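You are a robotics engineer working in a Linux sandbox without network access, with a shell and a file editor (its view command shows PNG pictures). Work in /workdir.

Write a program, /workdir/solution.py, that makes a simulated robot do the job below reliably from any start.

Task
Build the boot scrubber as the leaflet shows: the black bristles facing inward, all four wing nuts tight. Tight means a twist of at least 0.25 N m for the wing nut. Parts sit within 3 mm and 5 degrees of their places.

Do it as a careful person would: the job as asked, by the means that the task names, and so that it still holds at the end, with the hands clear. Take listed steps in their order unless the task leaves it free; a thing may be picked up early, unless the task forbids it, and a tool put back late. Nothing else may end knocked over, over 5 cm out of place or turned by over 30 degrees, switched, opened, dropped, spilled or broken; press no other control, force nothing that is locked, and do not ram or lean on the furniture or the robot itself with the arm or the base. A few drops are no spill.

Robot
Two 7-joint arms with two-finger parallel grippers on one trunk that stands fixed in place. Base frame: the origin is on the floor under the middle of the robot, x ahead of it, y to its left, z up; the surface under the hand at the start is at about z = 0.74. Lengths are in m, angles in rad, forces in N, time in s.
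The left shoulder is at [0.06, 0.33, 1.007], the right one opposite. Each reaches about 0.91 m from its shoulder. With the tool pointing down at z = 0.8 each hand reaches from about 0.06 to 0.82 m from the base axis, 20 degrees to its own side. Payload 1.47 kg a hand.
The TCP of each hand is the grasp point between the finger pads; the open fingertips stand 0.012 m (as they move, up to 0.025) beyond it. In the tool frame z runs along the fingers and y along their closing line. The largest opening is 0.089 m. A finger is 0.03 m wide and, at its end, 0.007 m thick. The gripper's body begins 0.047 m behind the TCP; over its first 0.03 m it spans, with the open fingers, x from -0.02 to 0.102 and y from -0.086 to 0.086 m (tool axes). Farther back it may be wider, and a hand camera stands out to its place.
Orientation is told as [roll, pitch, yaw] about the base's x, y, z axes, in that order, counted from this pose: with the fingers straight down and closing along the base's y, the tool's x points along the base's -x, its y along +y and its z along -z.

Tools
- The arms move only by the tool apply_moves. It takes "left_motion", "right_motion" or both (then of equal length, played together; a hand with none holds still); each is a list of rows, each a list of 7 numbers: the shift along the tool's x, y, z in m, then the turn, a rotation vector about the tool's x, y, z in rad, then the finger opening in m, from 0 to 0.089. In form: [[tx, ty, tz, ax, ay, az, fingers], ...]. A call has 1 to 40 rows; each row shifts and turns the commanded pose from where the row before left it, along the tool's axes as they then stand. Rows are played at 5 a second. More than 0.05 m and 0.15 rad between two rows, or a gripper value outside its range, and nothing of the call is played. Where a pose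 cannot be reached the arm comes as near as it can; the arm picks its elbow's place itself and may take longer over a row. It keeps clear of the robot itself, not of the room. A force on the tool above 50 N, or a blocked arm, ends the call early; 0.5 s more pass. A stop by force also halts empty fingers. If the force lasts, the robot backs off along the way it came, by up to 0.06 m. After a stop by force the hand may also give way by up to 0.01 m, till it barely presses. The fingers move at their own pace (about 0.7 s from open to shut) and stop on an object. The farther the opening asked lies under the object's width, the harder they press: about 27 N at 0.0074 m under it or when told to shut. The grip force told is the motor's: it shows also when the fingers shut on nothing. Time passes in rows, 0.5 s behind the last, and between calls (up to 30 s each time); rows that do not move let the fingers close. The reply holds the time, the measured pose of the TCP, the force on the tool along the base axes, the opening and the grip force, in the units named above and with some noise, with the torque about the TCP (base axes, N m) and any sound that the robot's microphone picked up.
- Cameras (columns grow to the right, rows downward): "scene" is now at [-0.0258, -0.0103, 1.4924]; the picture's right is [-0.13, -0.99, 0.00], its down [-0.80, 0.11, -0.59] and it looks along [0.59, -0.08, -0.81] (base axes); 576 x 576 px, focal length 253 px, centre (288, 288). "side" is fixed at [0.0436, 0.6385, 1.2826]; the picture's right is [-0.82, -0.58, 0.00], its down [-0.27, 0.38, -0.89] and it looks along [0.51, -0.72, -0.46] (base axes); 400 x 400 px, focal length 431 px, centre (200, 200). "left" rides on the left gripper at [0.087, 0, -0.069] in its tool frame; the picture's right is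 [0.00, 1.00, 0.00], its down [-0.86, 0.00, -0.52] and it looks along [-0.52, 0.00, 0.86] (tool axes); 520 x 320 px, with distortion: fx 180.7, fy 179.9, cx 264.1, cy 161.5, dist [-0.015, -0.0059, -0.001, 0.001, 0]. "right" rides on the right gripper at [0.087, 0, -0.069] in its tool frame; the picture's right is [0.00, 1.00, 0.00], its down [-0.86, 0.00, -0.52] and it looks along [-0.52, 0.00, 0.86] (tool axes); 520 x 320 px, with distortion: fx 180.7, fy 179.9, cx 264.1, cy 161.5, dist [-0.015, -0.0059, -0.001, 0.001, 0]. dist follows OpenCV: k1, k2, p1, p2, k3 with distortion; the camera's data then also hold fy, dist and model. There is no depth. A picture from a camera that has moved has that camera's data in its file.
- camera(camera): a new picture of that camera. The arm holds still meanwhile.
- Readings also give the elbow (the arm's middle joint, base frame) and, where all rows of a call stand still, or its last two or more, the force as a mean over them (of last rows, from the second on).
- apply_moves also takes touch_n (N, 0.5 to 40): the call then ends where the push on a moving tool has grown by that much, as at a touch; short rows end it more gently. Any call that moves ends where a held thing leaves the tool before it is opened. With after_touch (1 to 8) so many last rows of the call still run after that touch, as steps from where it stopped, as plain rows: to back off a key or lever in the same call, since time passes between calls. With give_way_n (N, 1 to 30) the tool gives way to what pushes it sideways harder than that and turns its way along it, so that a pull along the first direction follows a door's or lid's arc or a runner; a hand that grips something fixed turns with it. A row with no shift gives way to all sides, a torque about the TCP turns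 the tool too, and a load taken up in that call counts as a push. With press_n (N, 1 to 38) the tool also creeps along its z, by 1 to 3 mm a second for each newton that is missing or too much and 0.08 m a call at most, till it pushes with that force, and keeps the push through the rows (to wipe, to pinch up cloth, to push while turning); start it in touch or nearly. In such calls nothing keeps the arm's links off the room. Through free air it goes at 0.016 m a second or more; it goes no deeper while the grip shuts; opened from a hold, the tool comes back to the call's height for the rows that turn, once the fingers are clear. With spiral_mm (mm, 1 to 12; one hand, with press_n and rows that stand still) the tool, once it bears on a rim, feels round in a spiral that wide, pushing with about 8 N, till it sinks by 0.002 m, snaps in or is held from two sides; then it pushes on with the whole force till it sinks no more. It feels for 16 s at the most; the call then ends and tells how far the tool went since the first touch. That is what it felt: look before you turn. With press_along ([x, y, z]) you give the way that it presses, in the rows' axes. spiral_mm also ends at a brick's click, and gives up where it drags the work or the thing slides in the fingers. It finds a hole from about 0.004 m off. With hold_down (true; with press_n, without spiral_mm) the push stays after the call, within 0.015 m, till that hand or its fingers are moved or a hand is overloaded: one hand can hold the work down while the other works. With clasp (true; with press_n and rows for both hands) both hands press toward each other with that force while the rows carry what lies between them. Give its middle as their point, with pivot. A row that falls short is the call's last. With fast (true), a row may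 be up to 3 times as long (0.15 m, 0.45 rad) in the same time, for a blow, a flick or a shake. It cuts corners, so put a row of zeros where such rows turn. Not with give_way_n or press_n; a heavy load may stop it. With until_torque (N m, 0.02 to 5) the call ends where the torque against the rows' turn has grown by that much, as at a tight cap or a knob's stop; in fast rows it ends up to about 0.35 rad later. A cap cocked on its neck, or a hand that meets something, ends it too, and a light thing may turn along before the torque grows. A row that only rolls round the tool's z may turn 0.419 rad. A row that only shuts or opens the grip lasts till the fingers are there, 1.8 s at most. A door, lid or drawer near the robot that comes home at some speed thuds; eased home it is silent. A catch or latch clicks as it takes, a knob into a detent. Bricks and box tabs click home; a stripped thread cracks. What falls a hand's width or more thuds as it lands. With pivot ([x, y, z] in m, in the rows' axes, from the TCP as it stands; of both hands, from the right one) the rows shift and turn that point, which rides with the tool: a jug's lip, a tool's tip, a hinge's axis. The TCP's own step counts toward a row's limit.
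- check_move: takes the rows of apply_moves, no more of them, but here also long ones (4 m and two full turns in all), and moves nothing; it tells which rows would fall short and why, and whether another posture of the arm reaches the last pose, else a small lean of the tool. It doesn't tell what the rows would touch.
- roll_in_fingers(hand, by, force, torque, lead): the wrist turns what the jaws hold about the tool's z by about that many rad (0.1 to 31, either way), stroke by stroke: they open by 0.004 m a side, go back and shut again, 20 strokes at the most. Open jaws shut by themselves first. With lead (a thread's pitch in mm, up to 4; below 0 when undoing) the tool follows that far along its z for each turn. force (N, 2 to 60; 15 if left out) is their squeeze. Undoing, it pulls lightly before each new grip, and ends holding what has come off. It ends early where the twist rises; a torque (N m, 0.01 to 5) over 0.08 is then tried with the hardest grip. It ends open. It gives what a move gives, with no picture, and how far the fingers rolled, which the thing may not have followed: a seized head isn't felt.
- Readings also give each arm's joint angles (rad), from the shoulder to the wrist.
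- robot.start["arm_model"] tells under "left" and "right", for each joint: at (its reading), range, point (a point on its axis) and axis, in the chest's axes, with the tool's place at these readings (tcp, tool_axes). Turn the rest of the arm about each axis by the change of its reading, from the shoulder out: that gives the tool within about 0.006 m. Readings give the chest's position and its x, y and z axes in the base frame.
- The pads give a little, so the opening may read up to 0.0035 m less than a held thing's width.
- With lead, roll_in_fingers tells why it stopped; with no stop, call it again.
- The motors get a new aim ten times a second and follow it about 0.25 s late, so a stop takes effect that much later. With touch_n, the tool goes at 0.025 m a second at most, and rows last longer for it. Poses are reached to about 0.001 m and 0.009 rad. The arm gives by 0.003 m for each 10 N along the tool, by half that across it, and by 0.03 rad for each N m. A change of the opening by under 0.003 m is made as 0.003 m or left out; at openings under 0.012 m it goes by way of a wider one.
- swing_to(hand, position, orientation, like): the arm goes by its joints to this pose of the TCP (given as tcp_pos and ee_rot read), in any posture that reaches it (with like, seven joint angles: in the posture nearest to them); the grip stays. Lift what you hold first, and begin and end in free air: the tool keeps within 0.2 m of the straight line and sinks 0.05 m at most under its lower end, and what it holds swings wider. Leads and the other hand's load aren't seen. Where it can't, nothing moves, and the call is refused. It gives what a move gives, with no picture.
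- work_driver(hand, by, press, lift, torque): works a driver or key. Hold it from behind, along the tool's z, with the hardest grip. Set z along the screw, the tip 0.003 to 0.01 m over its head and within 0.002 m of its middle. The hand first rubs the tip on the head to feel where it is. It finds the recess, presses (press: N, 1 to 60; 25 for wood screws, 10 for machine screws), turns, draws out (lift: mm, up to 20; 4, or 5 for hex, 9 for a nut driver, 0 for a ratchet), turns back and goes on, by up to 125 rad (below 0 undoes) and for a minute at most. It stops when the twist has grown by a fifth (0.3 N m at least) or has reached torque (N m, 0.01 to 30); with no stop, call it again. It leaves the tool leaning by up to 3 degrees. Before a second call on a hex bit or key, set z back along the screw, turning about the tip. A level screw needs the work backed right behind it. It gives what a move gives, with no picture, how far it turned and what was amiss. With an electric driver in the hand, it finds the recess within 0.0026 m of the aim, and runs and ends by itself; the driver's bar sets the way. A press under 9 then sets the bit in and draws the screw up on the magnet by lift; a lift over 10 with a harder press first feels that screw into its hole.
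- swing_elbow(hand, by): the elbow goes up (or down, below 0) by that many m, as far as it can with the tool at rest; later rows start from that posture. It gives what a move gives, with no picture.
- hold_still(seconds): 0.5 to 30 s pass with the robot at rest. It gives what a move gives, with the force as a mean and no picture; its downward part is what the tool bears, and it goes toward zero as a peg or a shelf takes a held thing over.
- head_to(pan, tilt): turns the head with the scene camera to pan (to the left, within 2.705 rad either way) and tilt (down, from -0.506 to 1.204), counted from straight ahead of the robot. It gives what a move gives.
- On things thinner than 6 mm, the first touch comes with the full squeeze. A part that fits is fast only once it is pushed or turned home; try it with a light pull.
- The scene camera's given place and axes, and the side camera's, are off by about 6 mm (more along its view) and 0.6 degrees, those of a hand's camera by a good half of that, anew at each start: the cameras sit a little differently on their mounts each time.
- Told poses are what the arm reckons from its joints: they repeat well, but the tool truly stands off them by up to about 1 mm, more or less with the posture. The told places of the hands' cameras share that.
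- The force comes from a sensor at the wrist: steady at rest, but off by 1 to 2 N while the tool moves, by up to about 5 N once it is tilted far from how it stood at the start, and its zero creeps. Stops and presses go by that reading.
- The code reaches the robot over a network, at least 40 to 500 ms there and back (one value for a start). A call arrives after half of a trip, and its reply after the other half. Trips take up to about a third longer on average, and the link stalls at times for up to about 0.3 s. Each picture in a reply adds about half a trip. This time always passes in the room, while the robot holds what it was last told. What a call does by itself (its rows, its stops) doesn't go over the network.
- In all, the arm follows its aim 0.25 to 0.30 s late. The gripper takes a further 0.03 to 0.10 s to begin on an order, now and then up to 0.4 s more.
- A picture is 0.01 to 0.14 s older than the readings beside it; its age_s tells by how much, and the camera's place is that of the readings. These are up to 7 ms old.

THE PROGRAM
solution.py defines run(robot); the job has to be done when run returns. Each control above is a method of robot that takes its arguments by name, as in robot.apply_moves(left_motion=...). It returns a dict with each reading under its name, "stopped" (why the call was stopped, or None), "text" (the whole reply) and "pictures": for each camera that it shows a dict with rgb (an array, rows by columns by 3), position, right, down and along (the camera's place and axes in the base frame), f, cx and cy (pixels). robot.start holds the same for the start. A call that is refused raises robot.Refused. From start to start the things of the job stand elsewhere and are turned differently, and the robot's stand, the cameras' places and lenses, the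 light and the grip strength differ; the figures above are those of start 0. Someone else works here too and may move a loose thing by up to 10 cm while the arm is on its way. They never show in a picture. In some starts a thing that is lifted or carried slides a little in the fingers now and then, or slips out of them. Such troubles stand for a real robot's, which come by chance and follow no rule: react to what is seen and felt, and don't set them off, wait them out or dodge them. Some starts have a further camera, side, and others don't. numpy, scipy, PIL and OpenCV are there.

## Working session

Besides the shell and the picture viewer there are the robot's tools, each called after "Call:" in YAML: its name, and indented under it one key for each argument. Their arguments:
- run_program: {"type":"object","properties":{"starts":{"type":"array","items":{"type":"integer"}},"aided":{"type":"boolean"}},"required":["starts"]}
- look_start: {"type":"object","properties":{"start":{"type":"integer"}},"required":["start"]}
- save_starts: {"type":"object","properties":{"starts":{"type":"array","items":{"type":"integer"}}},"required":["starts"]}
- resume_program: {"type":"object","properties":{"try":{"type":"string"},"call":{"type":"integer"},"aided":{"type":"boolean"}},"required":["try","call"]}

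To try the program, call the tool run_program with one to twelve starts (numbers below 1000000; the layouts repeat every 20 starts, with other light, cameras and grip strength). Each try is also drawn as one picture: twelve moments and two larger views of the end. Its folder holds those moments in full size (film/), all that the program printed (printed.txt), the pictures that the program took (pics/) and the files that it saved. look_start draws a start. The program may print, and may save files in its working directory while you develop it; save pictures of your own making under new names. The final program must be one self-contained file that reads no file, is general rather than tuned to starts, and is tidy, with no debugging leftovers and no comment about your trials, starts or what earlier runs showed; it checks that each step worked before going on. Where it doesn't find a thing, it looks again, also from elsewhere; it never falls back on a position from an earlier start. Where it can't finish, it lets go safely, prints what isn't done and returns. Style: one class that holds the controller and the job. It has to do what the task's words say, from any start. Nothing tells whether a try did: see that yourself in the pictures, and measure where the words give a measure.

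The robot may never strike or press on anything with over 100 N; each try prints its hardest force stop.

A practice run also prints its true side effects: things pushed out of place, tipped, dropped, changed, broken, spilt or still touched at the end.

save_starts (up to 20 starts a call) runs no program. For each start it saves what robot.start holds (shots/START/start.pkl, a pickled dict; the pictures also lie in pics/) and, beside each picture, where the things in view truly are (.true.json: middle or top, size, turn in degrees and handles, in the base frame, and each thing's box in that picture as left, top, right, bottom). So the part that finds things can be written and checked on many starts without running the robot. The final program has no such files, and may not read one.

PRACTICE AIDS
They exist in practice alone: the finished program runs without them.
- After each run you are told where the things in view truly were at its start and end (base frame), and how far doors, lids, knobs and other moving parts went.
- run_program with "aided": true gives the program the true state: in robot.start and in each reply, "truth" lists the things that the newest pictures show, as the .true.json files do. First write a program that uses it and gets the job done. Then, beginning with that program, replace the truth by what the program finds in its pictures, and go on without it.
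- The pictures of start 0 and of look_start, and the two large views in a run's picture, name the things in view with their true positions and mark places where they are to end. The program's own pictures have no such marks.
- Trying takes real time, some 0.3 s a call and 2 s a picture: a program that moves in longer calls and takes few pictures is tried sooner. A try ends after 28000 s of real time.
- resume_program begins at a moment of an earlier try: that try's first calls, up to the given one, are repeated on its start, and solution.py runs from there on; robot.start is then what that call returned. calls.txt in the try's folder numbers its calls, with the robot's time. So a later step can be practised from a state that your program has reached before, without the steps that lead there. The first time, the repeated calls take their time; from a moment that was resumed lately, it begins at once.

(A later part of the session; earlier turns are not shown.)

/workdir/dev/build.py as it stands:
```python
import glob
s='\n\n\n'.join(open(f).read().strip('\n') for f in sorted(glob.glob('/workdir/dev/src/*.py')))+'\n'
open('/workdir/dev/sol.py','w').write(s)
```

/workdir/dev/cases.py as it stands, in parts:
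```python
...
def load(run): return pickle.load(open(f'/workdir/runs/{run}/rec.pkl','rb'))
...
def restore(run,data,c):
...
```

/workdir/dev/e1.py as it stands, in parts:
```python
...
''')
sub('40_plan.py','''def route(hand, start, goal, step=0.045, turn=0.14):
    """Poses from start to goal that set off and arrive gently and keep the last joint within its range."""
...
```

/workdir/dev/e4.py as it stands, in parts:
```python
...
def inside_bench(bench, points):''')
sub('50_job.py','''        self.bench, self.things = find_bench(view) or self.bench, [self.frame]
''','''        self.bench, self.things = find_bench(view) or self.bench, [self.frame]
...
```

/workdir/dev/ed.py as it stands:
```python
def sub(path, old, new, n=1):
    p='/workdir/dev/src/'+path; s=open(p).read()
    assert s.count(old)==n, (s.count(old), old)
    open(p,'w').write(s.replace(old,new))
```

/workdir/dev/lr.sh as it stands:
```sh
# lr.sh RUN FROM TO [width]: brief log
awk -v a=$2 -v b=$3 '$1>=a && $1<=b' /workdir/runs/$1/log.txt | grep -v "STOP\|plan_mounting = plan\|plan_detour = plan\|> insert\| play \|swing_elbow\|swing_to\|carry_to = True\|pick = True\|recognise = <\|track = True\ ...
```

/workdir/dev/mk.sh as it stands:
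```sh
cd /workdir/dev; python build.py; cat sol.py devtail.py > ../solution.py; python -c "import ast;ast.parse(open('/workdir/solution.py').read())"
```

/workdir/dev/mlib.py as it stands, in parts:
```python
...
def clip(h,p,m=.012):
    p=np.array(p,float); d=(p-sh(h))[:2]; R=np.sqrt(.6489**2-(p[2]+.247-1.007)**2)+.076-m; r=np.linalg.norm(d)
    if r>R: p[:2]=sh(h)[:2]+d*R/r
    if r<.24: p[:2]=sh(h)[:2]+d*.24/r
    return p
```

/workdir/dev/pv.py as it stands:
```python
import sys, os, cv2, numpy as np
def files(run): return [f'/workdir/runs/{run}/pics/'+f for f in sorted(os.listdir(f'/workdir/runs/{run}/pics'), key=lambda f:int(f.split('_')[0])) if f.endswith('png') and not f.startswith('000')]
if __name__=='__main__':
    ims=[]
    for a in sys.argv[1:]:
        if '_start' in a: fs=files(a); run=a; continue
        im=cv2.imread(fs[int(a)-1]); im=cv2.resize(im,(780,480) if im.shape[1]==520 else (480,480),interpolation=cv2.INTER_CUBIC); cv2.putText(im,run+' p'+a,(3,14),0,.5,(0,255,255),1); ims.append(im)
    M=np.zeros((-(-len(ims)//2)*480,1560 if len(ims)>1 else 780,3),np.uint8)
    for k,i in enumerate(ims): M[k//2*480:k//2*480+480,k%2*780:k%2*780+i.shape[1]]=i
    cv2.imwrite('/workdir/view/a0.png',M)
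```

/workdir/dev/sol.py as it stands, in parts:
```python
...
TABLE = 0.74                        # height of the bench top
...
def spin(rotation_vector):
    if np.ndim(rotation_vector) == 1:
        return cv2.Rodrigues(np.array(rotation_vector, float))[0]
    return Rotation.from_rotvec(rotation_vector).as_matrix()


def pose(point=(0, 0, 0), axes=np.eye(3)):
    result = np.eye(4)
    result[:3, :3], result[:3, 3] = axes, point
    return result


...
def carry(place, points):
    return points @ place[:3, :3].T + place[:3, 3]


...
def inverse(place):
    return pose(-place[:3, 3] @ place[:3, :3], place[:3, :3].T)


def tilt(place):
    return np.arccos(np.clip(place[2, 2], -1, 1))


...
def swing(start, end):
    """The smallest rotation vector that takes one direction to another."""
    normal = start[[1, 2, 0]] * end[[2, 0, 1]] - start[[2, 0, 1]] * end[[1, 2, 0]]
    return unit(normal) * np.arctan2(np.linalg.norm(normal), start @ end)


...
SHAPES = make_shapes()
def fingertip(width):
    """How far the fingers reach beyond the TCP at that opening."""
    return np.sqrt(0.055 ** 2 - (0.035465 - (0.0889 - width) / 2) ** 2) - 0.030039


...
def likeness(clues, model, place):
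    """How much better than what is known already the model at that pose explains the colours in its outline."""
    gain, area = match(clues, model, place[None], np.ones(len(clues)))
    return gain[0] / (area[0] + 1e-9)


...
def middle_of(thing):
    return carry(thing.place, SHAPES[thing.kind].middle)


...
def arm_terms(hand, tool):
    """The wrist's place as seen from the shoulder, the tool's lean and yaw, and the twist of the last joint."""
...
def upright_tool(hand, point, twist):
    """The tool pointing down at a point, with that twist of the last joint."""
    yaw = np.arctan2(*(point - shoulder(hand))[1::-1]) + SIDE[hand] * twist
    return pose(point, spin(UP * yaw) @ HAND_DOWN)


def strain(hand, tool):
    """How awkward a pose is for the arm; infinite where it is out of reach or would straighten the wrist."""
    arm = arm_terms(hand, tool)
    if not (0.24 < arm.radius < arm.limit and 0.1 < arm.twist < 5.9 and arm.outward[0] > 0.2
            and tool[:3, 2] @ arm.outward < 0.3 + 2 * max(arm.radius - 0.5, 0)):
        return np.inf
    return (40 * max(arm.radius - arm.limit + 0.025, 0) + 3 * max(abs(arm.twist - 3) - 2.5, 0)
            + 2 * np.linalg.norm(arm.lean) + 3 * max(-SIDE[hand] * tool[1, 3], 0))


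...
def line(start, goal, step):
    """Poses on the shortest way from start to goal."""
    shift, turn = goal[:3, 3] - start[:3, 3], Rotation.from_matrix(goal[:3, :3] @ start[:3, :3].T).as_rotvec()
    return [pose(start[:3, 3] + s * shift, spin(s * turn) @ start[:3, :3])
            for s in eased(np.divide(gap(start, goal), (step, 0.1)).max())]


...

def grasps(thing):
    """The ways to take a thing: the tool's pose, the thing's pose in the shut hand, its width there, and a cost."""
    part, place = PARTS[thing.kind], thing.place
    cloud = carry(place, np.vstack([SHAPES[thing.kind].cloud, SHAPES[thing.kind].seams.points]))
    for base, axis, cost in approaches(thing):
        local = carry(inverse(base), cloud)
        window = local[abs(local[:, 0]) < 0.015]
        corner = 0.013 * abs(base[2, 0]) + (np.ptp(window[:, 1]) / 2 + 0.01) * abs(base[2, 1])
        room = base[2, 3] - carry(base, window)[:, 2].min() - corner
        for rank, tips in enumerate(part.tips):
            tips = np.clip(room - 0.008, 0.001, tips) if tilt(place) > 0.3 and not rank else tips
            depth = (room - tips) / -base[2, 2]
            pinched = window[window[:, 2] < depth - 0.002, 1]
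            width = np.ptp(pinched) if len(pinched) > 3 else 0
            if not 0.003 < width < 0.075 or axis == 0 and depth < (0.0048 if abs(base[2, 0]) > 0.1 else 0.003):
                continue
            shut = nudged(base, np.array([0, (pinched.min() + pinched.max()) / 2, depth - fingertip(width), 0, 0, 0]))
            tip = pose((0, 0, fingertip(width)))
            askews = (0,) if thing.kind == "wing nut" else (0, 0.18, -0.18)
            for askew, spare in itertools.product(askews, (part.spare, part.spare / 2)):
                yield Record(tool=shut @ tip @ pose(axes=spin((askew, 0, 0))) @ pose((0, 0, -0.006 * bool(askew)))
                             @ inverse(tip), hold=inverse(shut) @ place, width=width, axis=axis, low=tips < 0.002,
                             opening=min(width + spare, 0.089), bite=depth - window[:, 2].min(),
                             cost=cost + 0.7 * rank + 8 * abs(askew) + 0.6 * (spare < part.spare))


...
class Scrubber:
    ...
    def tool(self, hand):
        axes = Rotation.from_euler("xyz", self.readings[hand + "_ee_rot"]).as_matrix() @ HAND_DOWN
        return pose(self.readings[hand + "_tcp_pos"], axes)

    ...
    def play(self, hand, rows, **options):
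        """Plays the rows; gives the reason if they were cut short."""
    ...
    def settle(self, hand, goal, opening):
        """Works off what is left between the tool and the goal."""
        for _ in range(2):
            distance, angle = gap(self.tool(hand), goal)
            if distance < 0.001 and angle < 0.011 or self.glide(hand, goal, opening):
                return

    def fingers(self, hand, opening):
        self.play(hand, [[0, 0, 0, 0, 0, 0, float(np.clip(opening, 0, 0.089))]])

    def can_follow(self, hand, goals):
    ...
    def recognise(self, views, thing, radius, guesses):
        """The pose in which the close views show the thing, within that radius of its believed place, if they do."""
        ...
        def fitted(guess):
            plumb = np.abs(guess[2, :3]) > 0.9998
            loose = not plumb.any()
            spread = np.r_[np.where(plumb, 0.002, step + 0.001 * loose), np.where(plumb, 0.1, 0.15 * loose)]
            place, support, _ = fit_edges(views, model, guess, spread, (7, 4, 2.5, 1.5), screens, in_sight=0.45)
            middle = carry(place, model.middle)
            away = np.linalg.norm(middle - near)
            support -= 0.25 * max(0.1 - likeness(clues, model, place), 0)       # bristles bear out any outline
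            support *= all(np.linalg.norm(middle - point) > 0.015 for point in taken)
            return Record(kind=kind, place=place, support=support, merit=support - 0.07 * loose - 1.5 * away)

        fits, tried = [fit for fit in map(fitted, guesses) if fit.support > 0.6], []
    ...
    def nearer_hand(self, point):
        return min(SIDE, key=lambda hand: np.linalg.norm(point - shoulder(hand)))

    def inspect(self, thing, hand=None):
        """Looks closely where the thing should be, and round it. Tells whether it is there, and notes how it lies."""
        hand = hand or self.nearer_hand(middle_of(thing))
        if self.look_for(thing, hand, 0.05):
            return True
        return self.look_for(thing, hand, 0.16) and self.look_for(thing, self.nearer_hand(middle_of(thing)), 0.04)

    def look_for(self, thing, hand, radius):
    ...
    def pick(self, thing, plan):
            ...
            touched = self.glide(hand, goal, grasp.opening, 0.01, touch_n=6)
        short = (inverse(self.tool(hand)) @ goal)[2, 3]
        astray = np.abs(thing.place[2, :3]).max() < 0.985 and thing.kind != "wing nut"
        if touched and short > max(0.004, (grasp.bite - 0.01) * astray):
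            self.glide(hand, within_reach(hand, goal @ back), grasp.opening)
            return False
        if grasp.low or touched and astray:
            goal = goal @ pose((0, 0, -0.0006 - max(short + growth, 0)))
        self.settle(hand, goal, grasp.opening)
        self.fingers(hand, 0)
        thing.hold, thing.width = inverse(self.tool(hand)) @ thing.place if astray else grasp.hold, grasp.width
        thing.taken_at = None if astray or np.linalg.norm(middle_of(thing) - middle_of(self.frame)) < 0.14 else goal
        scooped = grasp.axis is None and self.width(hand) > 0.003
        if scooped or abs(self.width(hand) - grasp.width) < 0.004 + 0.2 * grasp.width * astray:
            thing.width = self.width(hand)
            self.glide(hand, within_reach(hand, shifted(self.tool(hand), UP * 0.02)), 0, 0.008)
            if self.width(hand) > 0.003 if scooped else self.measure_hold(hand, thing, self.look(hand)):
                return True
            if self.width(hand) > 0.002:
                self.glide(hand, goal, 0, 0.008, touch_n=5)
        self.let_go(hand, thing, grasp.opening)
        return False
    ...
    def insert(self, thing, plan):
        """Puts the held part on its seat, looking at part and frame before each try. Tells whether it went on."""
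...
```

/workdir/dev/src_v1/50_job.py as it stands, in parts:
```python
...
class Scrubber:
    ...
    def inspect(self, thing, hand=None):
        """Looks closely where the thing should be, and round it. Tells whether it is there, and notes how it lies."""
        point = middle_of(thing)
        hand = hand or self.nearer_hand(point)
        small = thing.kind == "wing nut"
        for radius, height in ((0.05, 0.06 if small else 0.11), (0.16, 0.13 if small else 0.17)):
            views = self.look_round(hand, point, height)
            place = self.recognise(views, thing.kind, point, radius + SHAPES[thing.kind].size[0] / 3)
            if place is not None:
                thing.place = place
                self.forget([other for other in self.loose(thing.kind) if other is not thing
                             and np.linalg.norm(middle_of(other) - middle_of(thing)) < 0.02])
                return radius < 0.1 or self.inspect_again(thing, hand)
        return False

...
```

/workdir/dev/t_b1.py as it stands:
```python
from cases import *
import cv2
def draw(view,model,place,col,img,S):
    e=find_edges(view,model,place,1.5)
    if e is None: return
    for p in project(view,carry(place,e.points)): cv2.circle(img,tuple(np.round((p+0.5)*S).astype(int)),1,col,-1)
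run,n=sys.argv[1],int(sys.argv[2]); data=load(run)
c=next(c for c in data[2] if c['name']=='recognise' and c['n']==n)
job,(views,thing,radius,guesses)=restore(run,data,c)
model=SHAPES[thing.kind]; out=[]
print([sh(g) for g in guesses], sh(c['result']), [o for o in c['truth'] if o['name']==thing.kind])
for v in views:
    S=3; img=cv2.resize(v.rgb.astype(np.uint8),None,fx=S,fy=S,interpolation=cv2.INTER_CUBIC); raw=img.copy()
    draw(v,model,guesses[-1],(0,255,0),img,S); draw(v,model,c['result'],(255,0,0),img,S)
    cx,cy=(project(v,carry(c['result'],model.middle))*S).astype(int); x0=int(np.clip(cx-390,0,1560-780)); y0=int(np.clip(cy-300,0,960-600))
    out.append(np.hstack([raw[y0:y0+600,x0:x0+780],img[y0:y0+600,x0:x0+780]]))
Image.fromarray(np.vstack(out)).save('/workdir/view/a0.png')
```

```bash
cd /workdir/dev; cat > /tmp/e.py <<'EOF'
import sys; sys.path.insert(0,'/workdir/dev')
from ed import sub
J='50_job.py'; P='40_plan.py'
sub(J,'''    def fingers(self, hand, opening):
        self.play(hand, [[0, 0, 0, 0, 0, 0, float(np.clip(opening, 0, 0.089))]])
''','''    def fingers(self, hand, *openings):
        self.play(hand, [[0, 0, 0, 0, 0, 0, float(np.clip(opening, 0, 0.089))] for opening in openings])
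''')
sub(J,'''        self.settle(hand, goal, grasp.opening)
        self.fingers(hand, 0)
        thing.hold, thing.width = inverse(self.tool(hand)) @ thing.place if astray else grasp.hold, grasp.width
''','''        self.settle(hand, goal, grasp.opening)
        gently = np.arange(grasp.opening - 0.004, max(grasp.width - 0.008, 0.012), -0.004)
        self.fingers(hand, *(gently if grasp.low else ()), 0)           # on the bench a finger may ride up on it
        thing.hold = squared(inverse(self.tool(hand)) @ thing.place, grasp.axis, grasp.width) if astray else grasp.hold
        thing.width = grasp.width
''')
sub(J,'''            support -= 0.25 * max(0.1 - likeness(clues, model, place), 0)       # bristles bear out any outline
''','''            sunk = TABLE - 0.003 - carry(place, model.corners)[:, 2].min()
            support -= 0.45 * max(-0.3 - likeness(clues, model, place), 0)      # bristles bear out any outline
''')
sub(J,'''            return Record(kind=kind, place=place, support=support, merit=support - 0.07 * loose - 1.5 * away)
''','''            merit = support - 0.07 * loose - 1.5 * away - 20 * max(sunk, 0)
            return Record(kind=kind, place=place, support=support, merit=merit)
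''')
sub(J,'''        hand = hand or self.nearer_hand(middle_of(thing))
        if self.look_for(thing, hand, 0.05):
            return True
        return self.look_for(thing, hand, 0.16) and self.look_for(thing, self.nearer_hand(middle_of(thing)), 0.04)
''','''        point = middle_of(thing)
        if not hand or arm_terms(hand, upright_tool(hand, point, 3)).outward[0] < 0.42:     # too far across the body
            hand = self.nearer_hand(point)
        seen = self.look_for(thing, hand, 0.05)
        if seen and np.linalg.norm(middle_of(thing) - point) < 0.07:
            return True
        seen = seen or self.look_for(thing, hand, 0.16)
        return seen and self.look_for(thing, self.nearer_hand(middle_of(thing)), 0.04)
''')
sub(P,"arm.outward[0] > 0.2\n","arm.outward[0] > 0.3\n")
sub(P,'''def grasps(thing):
''','''def squared(hold, axis, width):
    """The hold once the shutting fingers have turned that axis of the thing onto their closing line."""
    pinch = pose((0, 0, fingertip(width) - 0.008))
    turn = swing(hold[:3, axis] * np.sign(hold[1, axis]), np.array([0.0, 1.0, 0.0]))
    return pinch @ pose(axes=spin(turn)) @ inverse(pinch) @ hold


def grasps(thing):
''')
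sub(P,'''            tip = pose((0, 0, fingertip(width)))
''','''            tip, hold = pose((0, 0, fingertip(width))), squared(inverse(shut) @ place, axis, width)
''')
sub(P,"@ inverse(tip), hold=inverse(shut) @ place, width=width","@ inverse(tip), hold=hold, width=width")
EOF
python /tmp/e.py; sh mk.sh; awk 'length>120' sol.py; grep -n "def approaches" -A14 sol.py | head -5
```

```text
804:def approaches(thing):
805-    """Ways to bring the hand to a thing: its pose at the pinch, the thing's axis that it closes along, a cost."""
806-    part, place = PARTS[thing.kind], thing.place
807-    leans, slides = (0, 0.2, -0.2, 0.4, -0.4), (0, 0.007, -0.007) if tilt(place) > 0.5 and 0 in part.axes else (0,)
808-    for axis, flip, lean, offset, slide in itertools.product(part.axes, (1, -1), leans, part.offsets, slides):
```

```bash
cd /workdir/dev; cat > t_reg.py <<'EOF'
from cases import *
import glob
for run in sorted(p.split('/')[-1] for pat in sys.argv[1:] for p in glob.glob('/workdir/runs/'+pat)):
    data=load(run); n=0
    for c in data[2]:
        if c['name']!='recognise' or n>60: continue
        job,(views,thing,radius,guesses)=restore(run,data,c); n+=1
        model=SHAPES[thing.kind]; new=job.recognise(views,thing,radius,guesses); old=c['result']
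        tr=[o for o in c['truth'] if o['name']==thing.kind]
        def err(p):
            if p is None or not tr: return None
            o=min(tr,key=lambda o:np.linalg.norm(carry(p,model.middle)-o['centre']))
            return round(1e3*np.linalg.norm(carry(p,model.middle)-o['centre']),1), round(np.degrees(tilt(p))), o['tilt']
        a,b=err(old),err(new)
        if (a is None)!=(b is None) or a and (abs(a[0]-b[0])>2 or abs(a[1]-b[1])>6): print(run,c['n'],thing.kind,a,'->',b,flush=True)
    print(run,n,flush=True)
EOF
(OMP_NUM_THREADS=1 timeout 570 python t_reg.py '024_*' > /tmp/r1.txt 2>&1 &) ; OMP_NUM_THREADS=1 timeout 560 python t_reg.py '022_start8*' '022_start9[89]' '023_start10[0136]' > /tmp/r2.txt 2>&1; cat /tmp/r1.txt /tmp/r2.txt | sed 's/np.float64//g'
```

```text
024_start121 23
024_start122 22
024_start124 24
024_start125 122 mud bar ((4.0), 9, 0) -> ((1.8), 0, 0)
024_start125 205 mud bar ((11.0), 88, 90) -> ((1.9), 88, 90)
024_start125 28
024_start127 22
024_start129 23
024_start131 24
024_start133 22
024_start134 725 wing nut ((95.7), 111, 0) -> None
024_start134 737 wing nut ((65.4), 11, 0) -> ((67.5), 177, 0)
024_start134 35
024_start135 211 wing nut ((2.6), 119, 124) -> ((2.1), 130, 124)
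024_start135 27
024_start137 22
024_start139 22
022_start80 451 wing nut ((130.2), 131, 0) -> ((121.2), 129, 0)
022_start80 470 wing nut ((129.8), 126, 0) -> None
022_start80 492 wing nut ((129.8), 121, 0) -> None
022_start80 511 wing nut ((128.8), 123, 0) -> None
022_start80 525 wing nut ((122.6), 127, 0) -> None
022_start80 549 wing nut ((122.9), 121, 0) -> ((162.6), 35, 0)
022_start80 561 wing nut ((124.8), 122, 0) -> None
022_start80 581 wing nut ((124.8), 123, 0) -> None
022_start80 598 wing nut ((123.1), 128, 0) -> None
022_start80 622 wing nut ((123.6), 127, 0) -> None
022_start80 640 wing nut ((124.1), 128, 0) -> None
022_start80 665 wing nut ((126.7), 120, 0) -> None
022_start80 684 wing nut ((126.9), 130, 0) -> None
022_start80 708 wing nut ((126.3), 132, 0) -> None
022_start80 729 wing nut ((126.6), 124, 0) -> None
022_start80 752 wing nut ((124.5), 128, 0) -> ((141.4), 120, 0)
022_start80 770 wing nut ((125.8), 129, 0) -> None
022_start80 786 wing nut ((125.3), 126, 0) -> None
022_start80 809 wing nut ((125.7), 119, 0) -> ((166.6), 131, 0)
022_start80 829 wing nut ((126.8), 122, 0) -> None
022_start80 853 wing nut ((124.2), 125, 0) -> None
022_start80 874 wing nut ((125.2), 127, 0) -> None
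022_start80 897 wing nut ((122.8), 139, 0) -> None
022_start80 901 wing nut ((122.8), 137, 0) -> None
022_start80 921 wing nut ((121.6), 144, 0) -> None
022_start80 944 wing nut ((122.0), 143, 0) -> None
022_start80 962 wing nut ((119.6), 152, 0) -> ((147.2), 35, 0)
022_start80 981 wing nut ((119.7), 157, 0) -> None
022_start80 998 wing nut ((121.2), 149, 0) -> None
022_start80 1017 wing nut ((121.0), 148, 0) -> None
022_start80 1040 wing nut ((121.9), 151, 0) -> None
022_start80 53
022_start84 26
022_start86 24
022_start88 22
022_start89 505 wing nut ((5.0), 99, 90) -> ((1.0), 97, 90)
022_start89 743 wing nut ((237.7), 121, 0) -> None
022_start89 751 wing nut ((227.2), 90, 0) -> None
022_start89 777 wing nut None -> ((13.8), 0, 124)
022_start89 781 wing nut None -> ((0.4), 124, 124)
022_start89 791 wing nut None -> ((0.6), 119, 124)
022_start89 796 wing nut None -> ((11.0), 0, 124)
022_start89 61
022_start98 562 wing nut ((78.9), 129, 38) -> None
022_start98 29
022_start99 28
023_start100 326 wing nut None -> ((8.7), 34, 51)
023_start100 34
023_start101 444 wing nut ((2.1), 180, 180) -> ((10.9), 0, 180)
023_start101 693 wing nut ((166.8), 130, 0) -> None
023_start101 803 wing nut None -> ((155.3), 137, 90)
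023_start101 58
023_start103 216 wing nut ((3.4), 140, 153) -> ((6.1), 7, 153)
023_start103 304 wing nut ((9.2), 180, 0) -> ((1.1), 0, 0)
023_start103 338 wing nut ((17.1), 43, 153) -> ((2.4), 0, 0)
023_start103 342 wing nut None -> ((8.5), 125, 153)
023_start103 25
023_start106 200 wing nut ((14.7), 0, 74) -> ((12.7), 157, 74)
023_start106 218 wing nut ((1.9), 77, 74) -> None
023_start106 296 wing nut None -> ((1.3), 68, 75)
023_start106 300 wing nut ((25.7), 31, 75) -> ((2.2), 32, 75)
023_start106 304 wing nut None -> ((4.7), 27, 75)
023_start106 29
```

```bash
cd /workdir/dev; sh lr.sh 024_start134 713 790 200 | grep -v "CHECK\|ARM" | head -40; awk '$1>=713 && $1<=760' ../runs/024_start134/log.txt | grep "recognise\|spot" | cut -c1-220; python t_b1.py 024_start134 737
```

```text
 713 p 95 1165 inspect N<.480 -.189 .832 y-114 t0> ERR[ 0 -1. -0.5] tt0
 713 p 95 1165 seat_of = 2 N<.480 -.189 .832 y-114 t0>
 713 p 95 1165 fasten N<.480 -.189 .832 y-114 t0>
 713 p 95 1165 mount = None 
 713 p 95 1165 > mount N
 721 p 98 1182 recognise = None N<.555 -.212 .740 y53 t0>
 729 p102 1202 recognise = None N<.458 -.133 .766 y-178 t111>
 729 p102 1202 inspect = False N<.458 -.133 .766 y-178 t111> ERR[-25 45 -80.3] tt0
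 733 p104 1209 recognise = None N<.555 -.213 .740 y53 t0>
 741 p108 1222 recognise = None N<.531 -.146 .844 y-17 t10>
 741 p108 1222 inspect = False N<.531 -.146 .844 y-17 t10> ERR[50 39 11.8] tt0
 749 p112 1241 inspect N<.248 -.385 .740 y-72 t0> ERR[ 0 -0 -0. ] tt0
 750 p112 1241 PICK plan(right c2 seat3 ax0 w0.041 op0.055 gc0 <.251 -.384 .770 y17 t168> tw2 -> <.487 .023 .869 y58 t168> tw2.8)
 757 p114 1252 mh N<.257 -.386 .760 y-71 t0> hold<-.002 .000 -.029 y90 t11> ERR[ 0 -0 -0.1] tt0
 761 p115 1263 mh N<.485 .021 .883 y-31 t0> hold<-.002 .000 -.027 y90 t11> ERR[ 1 -0 0.6] tt1
 763 p116 1266 mh N<.486 .021 .854 y-31 t0> hold<-.002 .000 -.027 y90 t11> ERR[ 0 -0 0.9] tt0
 765 p116 1270 lower = .000 
 765 p116 1270 insert N<.486 .020 .840 y-31 t0> hold<-.002 .000 -.027 y90 t11>
 771 p118 1280 inspect N<.486 .021 .840 y-32 t0> ERR[ 1 -0 0.5] tt0
 771 p118 1280 seat_of = 3 N<.486 .021 .840 y-32 t0>
 771 p118 1280 > tighten right N<.486 .021 .840 y-32 t0>
 713 p 95   1165     recognise = <0.4803 -0.1891 0.8320 y-114.0 t0.2>  wing nut<0.4804 -0.1888 0.8325 y-113.8 t0.2> cpu0.7 sup [0.73, 0.38, 0.41, 0.49, 0.49, 0.48, 0.35, 0.59] 10
 717 p 96   1171   spot = None [wing nut<0.5554 -0.2130 0.7400 y53.5 t0.0>] cpu0.1
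 721 p 98   1182    recognise = None  wing nut<0.5554 -0.2125 0.7400 y53.3 t0.0> cpu0.3 sup [0.18] 1
 725 p100   1188    recognise = <0.4588 -0.1339 0.7665 y-178.3 t111.5>  wing nut<0.5554 -0.2125 0.7400 y53.3 t0.0> cpu0.4 sup [0.06, 0.56, 0.25, 0.43, 0.35] 5
 729 p102   1202    recognise = None  wing nut<0.4588 -0.1339 0.7665 y-178.3 t111.5> cpu0.3 sup [0.31] 1
 733 p104   1209    recognise = None  wing nut<0.5554 -0.2130 0.7400 y53.5 t0.0> cpu0.8 sup [0.13, 0.41, 0.11] 3
 737 p106   1214    recognise = <0.5312 -0.1465 0.8445 y-17.4 t10.5>  wing nut<0.5554 -0.2130 0.7400 y53.5 t0.0> cpu0.4 sup [0.09, 0.59, 0.7, 0.44] 4
 741 p108   1222    recognise = None  wing nut<0.5312 -0.1465 0.8445 y-17.4 t10.5> cpu0.3 sup [0.34] 1
 745 p110   1229   recognise = <0.2492 -0.3850 0.7409 y-72.5 t0.0>  wing nut<0.2900 -0.3000 0.7400 y0.0 t0.0> cpu0.5 sup [0.27, 0.91, 0.9, 0.9, 0.9, 0.9] 6
 749 p112   1241    recognise = <0.2484 -0.3851 0.7405 y-72.1 t0.0>  wing nut<0.2492 -0.3850 0.7409 y-72.5 t0.0> cpu0.5 sup [0.89, 0.89, 0.9, 0.89, 0.89, 0.89] 6
['<0.5554 -0.2130 0.7400 y54 t0>'] <0.5312 -0.1465 0.8445 y-17 t11> [{'name': 'wing nut', 'centre': [0.35, -0.185, 0.843], 'size': [0.041, 0.018, 0.021], 'yaw': -144.0, 'tilt': 0, 'foot_top_z': [0.832, 0.853]}, {'name': 'wing nut', 'centre': [0.355, 0.025, 0.843], 'size': [0.041, 0.018, 0.021], 'yaw': 67.0, 'tilt': 0, 'foot_top_z': [0.832, 0.853]}, {'name': 'wing nut', 'centre': [0.248, -0.385, 0.751], 'size': [0.041, 0.018, 0.021], 'yaw': 108.0, 'tilt': 0, 'foot_top_z': [0.74, 0.761]}, {'name': 'wing nut', 'centre': [0.48, -0.188, 0.843], 'size': [0.041, 0.018, 0.021], 'yaw': 65.0, 'tilt': 0, 'foot_top_z': [0.832, 0.853]}]
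```

View /workdir/view/a0.png

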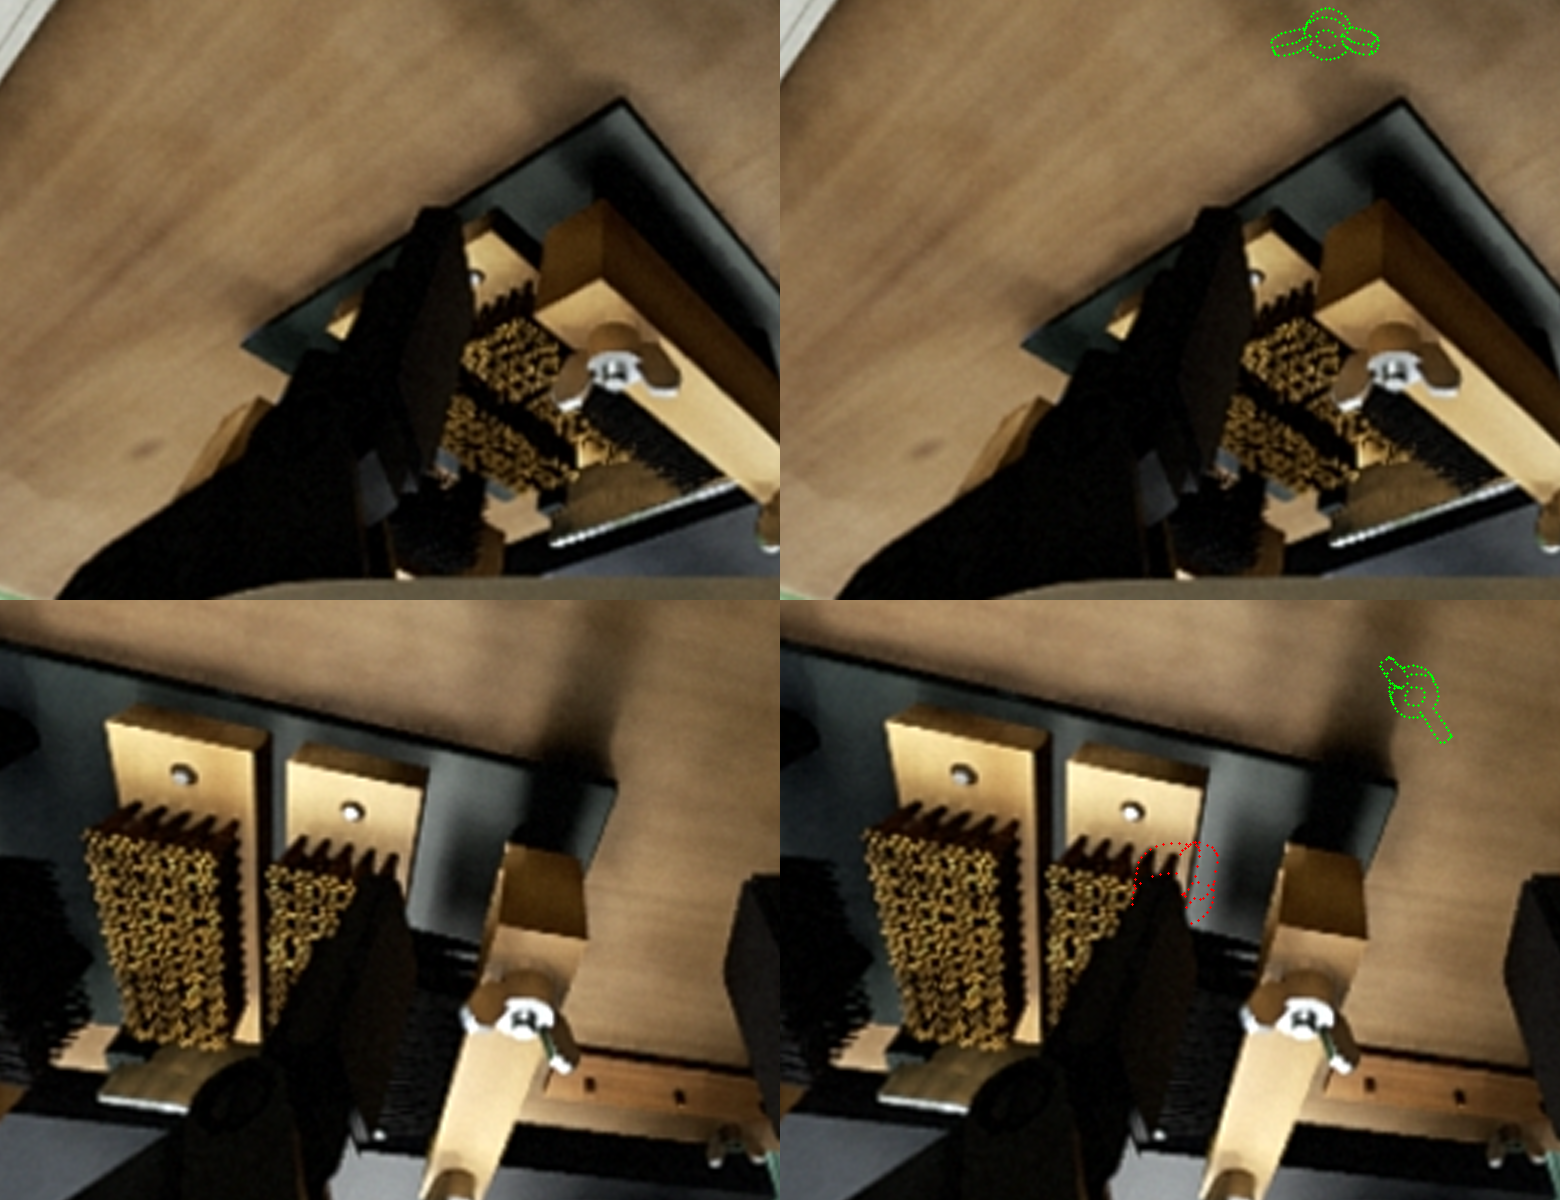

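```bash
cd /workdir/dev; ls; sh mk.sh; wc -l sol.py /workdir/solution.py; cat devtail.py
```

```text
__pycache__
build.py
cal.pkl
cal0.py
cal0_left.npy
cal0_right.npy
cal1.npy
cal1.py
cal1l.npy
cam.py
cases.py
col.pkl
col3.pkl
crop.py
data.py
devtail.py
e.py
e1.py
e2.py
e3.py
e4.py
ed.py
el.py
lf.py
lg.sh
lr.sh
mk.sh
mkres.py
mlib.py
mlib2.py
mont.py
ov1.py
ov2.py
ov3.py
ph.txt
ph1.txt
ph2.txt
pv.py
rc.py
rf.py
sol.py
src
src_v1
src_v2
src_v3
src_v4
src_v5
src_v6
survey.py
t_b1.py
t_bar.py
t_bar2.py
t_bar3.py
t_bar4.py
t_bar5.py
t_cal.py
t_cl.py
t_col.py
t_col2.py
t_col3.py
t_dim.py
t_drop.py
t_em.py
t_fing.py
t_glob.py
t_glob2.py
t_hb.py
t_head.py
t_lk.py
t_loc.py
t_low.py
t_mask.py
t_mf.py
t_mv.py
t_ov.py
t_p.py
t_ph.py
t_ph2.py
t_plan.py
t_reach.py
t_rec.py
t_reg.py
t_rel.py
t_rest.py
t_rest2.py
t_sc.py
t_sc10.py
t_sc2.py
t_sc9.py
t_scene.py
t_top.py
t_top2.py
t_way.py
t_x.py
t_z.py
tl.py
tt.py
v1.py
v2.py
v3.py
v4.py
v5.py
x1.py
x2.py
x3.py
x4.py
x5.py
x6.py
x7.py
x8.py
x9.py
xlib.py
  1772 sol.py
  1864 /workdir/solution.py
  3636 total


# ======== development logging
import pickle as _pk, time as _tm, traceback as _tb
np.set_printoptions(precision=4, suppress=True, linewidth=200)
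_LOG = open('log.txt', 'w', buffering=1); _REC = []; _S = Record(depth=0, n=0, pics=0, truth={}, t=0)
def _say(*a): print(f'{_S.n:4d} p{_S.pics:3d} {_S.t:6.0f}', ' ' * _S.depth, *a, file=_LOG)
def _short(x):
    if isinstance(x, np.ndarray) and x.shape == (4, 4): return f'<{x[0,3]:.4f} {x[1,3]:.4f} {x[2,3]:.4f} y{np.degrees(np.arctan2(x[1,0],x[0,0])):.1f} t{np.degrees(tilt(x)):.1f}>'
    if isinstance(x, Record):
        if hasattr(x, 'grasp'): g = x.grasp; return f'plan({x.hand} c{x.cost:.1f} seat{getattr(x,"seat","-")} ax{g.axis} w{g.width:.3f} op{g.opening:.3f} gc{g.cost:.1f} {_short(g.tool)} tw{arm_terms(x.hand,g.tool).twist:.1f} -> {_short(x.poses[-1])} tw{arm_terms(x.hand,x.poses[-1]).twist:.1f})'
        if hasattr(x, 'kind'): return x.kind + _short(x.place)
        if hasattr(x, 'rgb'): return 'view'
    if isinstance(x, (list, tuple)): return '[' + ' '.join(_short(i) for i in x[:6]) + ']'
    if isinstance(x, dict): return ''
    if isinstance(x, float): return f'{x:.4f}'
    return str(x)
class _Proxy:
    def __init__(self, robot): self._r = robot; self.start = robot.start; self.Refused = robot.Refused
    def __getattr__(self, name):
        f = getattr(self._r, name)
        def g(**k):
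            _S.n += 1
            try: r = f(**k)
            except self.Refused as e: _say('REFUSED', name, e); _REC.append((name, k, str(e))); raise
            _S.t = r.get('t', _S.t); c = {a: b for a, b in r.items() if a != 'pictures'}
            c['pictures'] = {a: {**b, 'rgb': None} for a, b in (r.get('pictures') or {}).items()}; c['text'] = c.get('text', '')[:400]
            _S.pics += len(c['pictures']); _REC.append((name, k, c))
            if r.get('stopped'): _say('STOP', r['stopped'][:150], {a: b for a, b in k.items() if 'motion' not in a})
            if name == 'check_move' and 'short' in r['text']: _say('CHECK', r['text'][:200].replace('\n', ' '))
            for line in r.get('text', '').split('\n'):
                if 'sound' in line.lower() or 'heard' in line.lower(): _say('SOUND', line[:150])
            for q in r:
                if 'leant' in q or ('out of reach' in q and name == 'apply_moves'): _say('ARM', q[:60], str(r[q])[:110]); 'leant' in q and print(_S.n, q)
            if name in ('swing_elbow', 'swing_to'): _say('  ', name, k['hand'], r[k['hand'] + '_joint angles'], r[k['hand'] + '_elbow'])
            if r.get('truth'): _S.truth = r['truth']
            return r
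        return g
_CASED = ('measure_hold', 'track_frame', 'track', 'recognise', 'measure_frame', 'mount', 'tighten', 'insert', 'plan_detour', 'plan_scoop'); _CASES = []
def _lean(x):
    if isinstance(x, Record):
        if hasattr(x, 'rgb'): return Record(pic=x.pic, name=x.name, tool=x.screens[0][1] if x.screens else None, width=x.width)
        return Record(**{q: _lean(w) for q, w in vars(x).items()})
    if isinstance(x, (list, tuple)): return [_lean(i) for i in x]
    if isinstance(x, dict): return {q: _lean(w) for q, w in x.items()}
    return x.copy() if isinstance(x, np.ndarray) else x
_look = Scrubber.look
def _l(self, camera):
    v = _look(self, camera); v.pic = _S.pics; v.width = self.width(camera) if camera in SIDE else 0; return v
Scrubber.look = _l
def _wrap(name):
    f = getattr(Scrubber, name)
    def g(self, *a, **k):
        if name in _HEAD: _say('>', name, *map(_short, a))
        _S.depth += 1; t0 = _tm.process_time()
        if name in _CASED: case = dict(name=name, n=_S.n, args=_lean(a), things=_lean(self.things), corr=_lean(self.corrections), read={q: w for q, w in self.readings.items() if q not in ('pictures', 'text', 'truth', 'arm_model')}, bench=self.bench, truth=_S.truth); _CASES.append(case)
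        try: r = f(self, *a, **k)
        finally: _S.depth -= 1
        extra = ''
        if name in _CASED: case.update(result=_lean(r), after=_lean(a))
        for x in a:
            if isinstance(x, Record) and hasattr(x, 'kind'):
                extra += ' ' + _short(x) + (' hold' + _short(FLIP @ x.hold) if getattr(x, 'hold', None) is not None else '')
                c = [o for o in _S.truth if o['name'] == x.kind]
                if c and name in ('inspect', 'track', 'measure_hold'):
                    o = min(c, key=lambda o: np.linalg.norm(middle_of(x) - o['centre'])); extra += f' ERR{((middle_of(x) - o["centre"]) * 1e3).round(1)} tt{o["tilt"]}'
        if name in ('survey', 'spot'): extra = ' '.join(_short(t) for t in self.things) if name == 'survey' else _short(self.things[-1:])
        if name in ('track_frame', 'measure_frame'): extra = _short(self.frame) + (str(self.corrections[a[0]]) if name == 'measure_frame' else '')
        _say(name, '=', _short(r), extra, f'cpu{_tm.process_time() - t0:.1f}')
        return r
    setattr(Scrubber, name, g)
_HEAD = ('mount', 'pick', 'insert', 'relay', 'tighten', 'pass_on')
for _n in ('survey', 'measure_frame', 'recognise', 'inspect', 'track', 'measure_hold', 'track_frame', 'plan_mounting', 'plan_detour', 'plan_scoop', 'fasten', 'carry_to', 'seat_of', 'spot', 'lower', 'twist_felt', 'set_down') + _HEAD:
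    if hasattr(Scrubber, _n): _wrap(_n)
_fit = fit_edges
def fit_edges(*a, **k):
    r = _fit(*a, **k); _S.sup = getattr(_S, 'sup', []) + [round(float(r[1]), 2)]; return r
_say0 = _say
def _say(*a):
    sup = getattr(_S, 'sup', []); _S.sup = []; _say0(*a, *(['sup', sup[:8], len(sup)] if sup else []))
_play = Scrubber.play
def _p(self, hand, rows, **o):
    r = _play(self, hand, rows, **o)
    if o: _say('  play', len(rows), o, 'z%.4f' % self.tool(hand)[2, 3], 'w%.4f' % self.width(hand), 'F', self.readings[hand + '_force'], 'T', self.readings[hand + '_wrist_torque'], 'tw%.2f' % arm_terms(hand, self.tool(hand)).twist)
    return r
Scrubber.play = _p
def run(robot):
    job = Scrubber(_Proxy(robot))
    try: _TEST(job) if '_TEST' in globals() else job.work()
    except Exception: _say(_tb.format_exc()); print(_tb.format_exc()[-600:])
    _say('END', [(t.kind, t.seat) for t in job.things if t.seat is not None])
    if not globals().get('_REPLAY'): _pk.dump(({**robot.start, 'pictures': None}, _REC, _CASES), open('rec.pkl', 'wb'))
```

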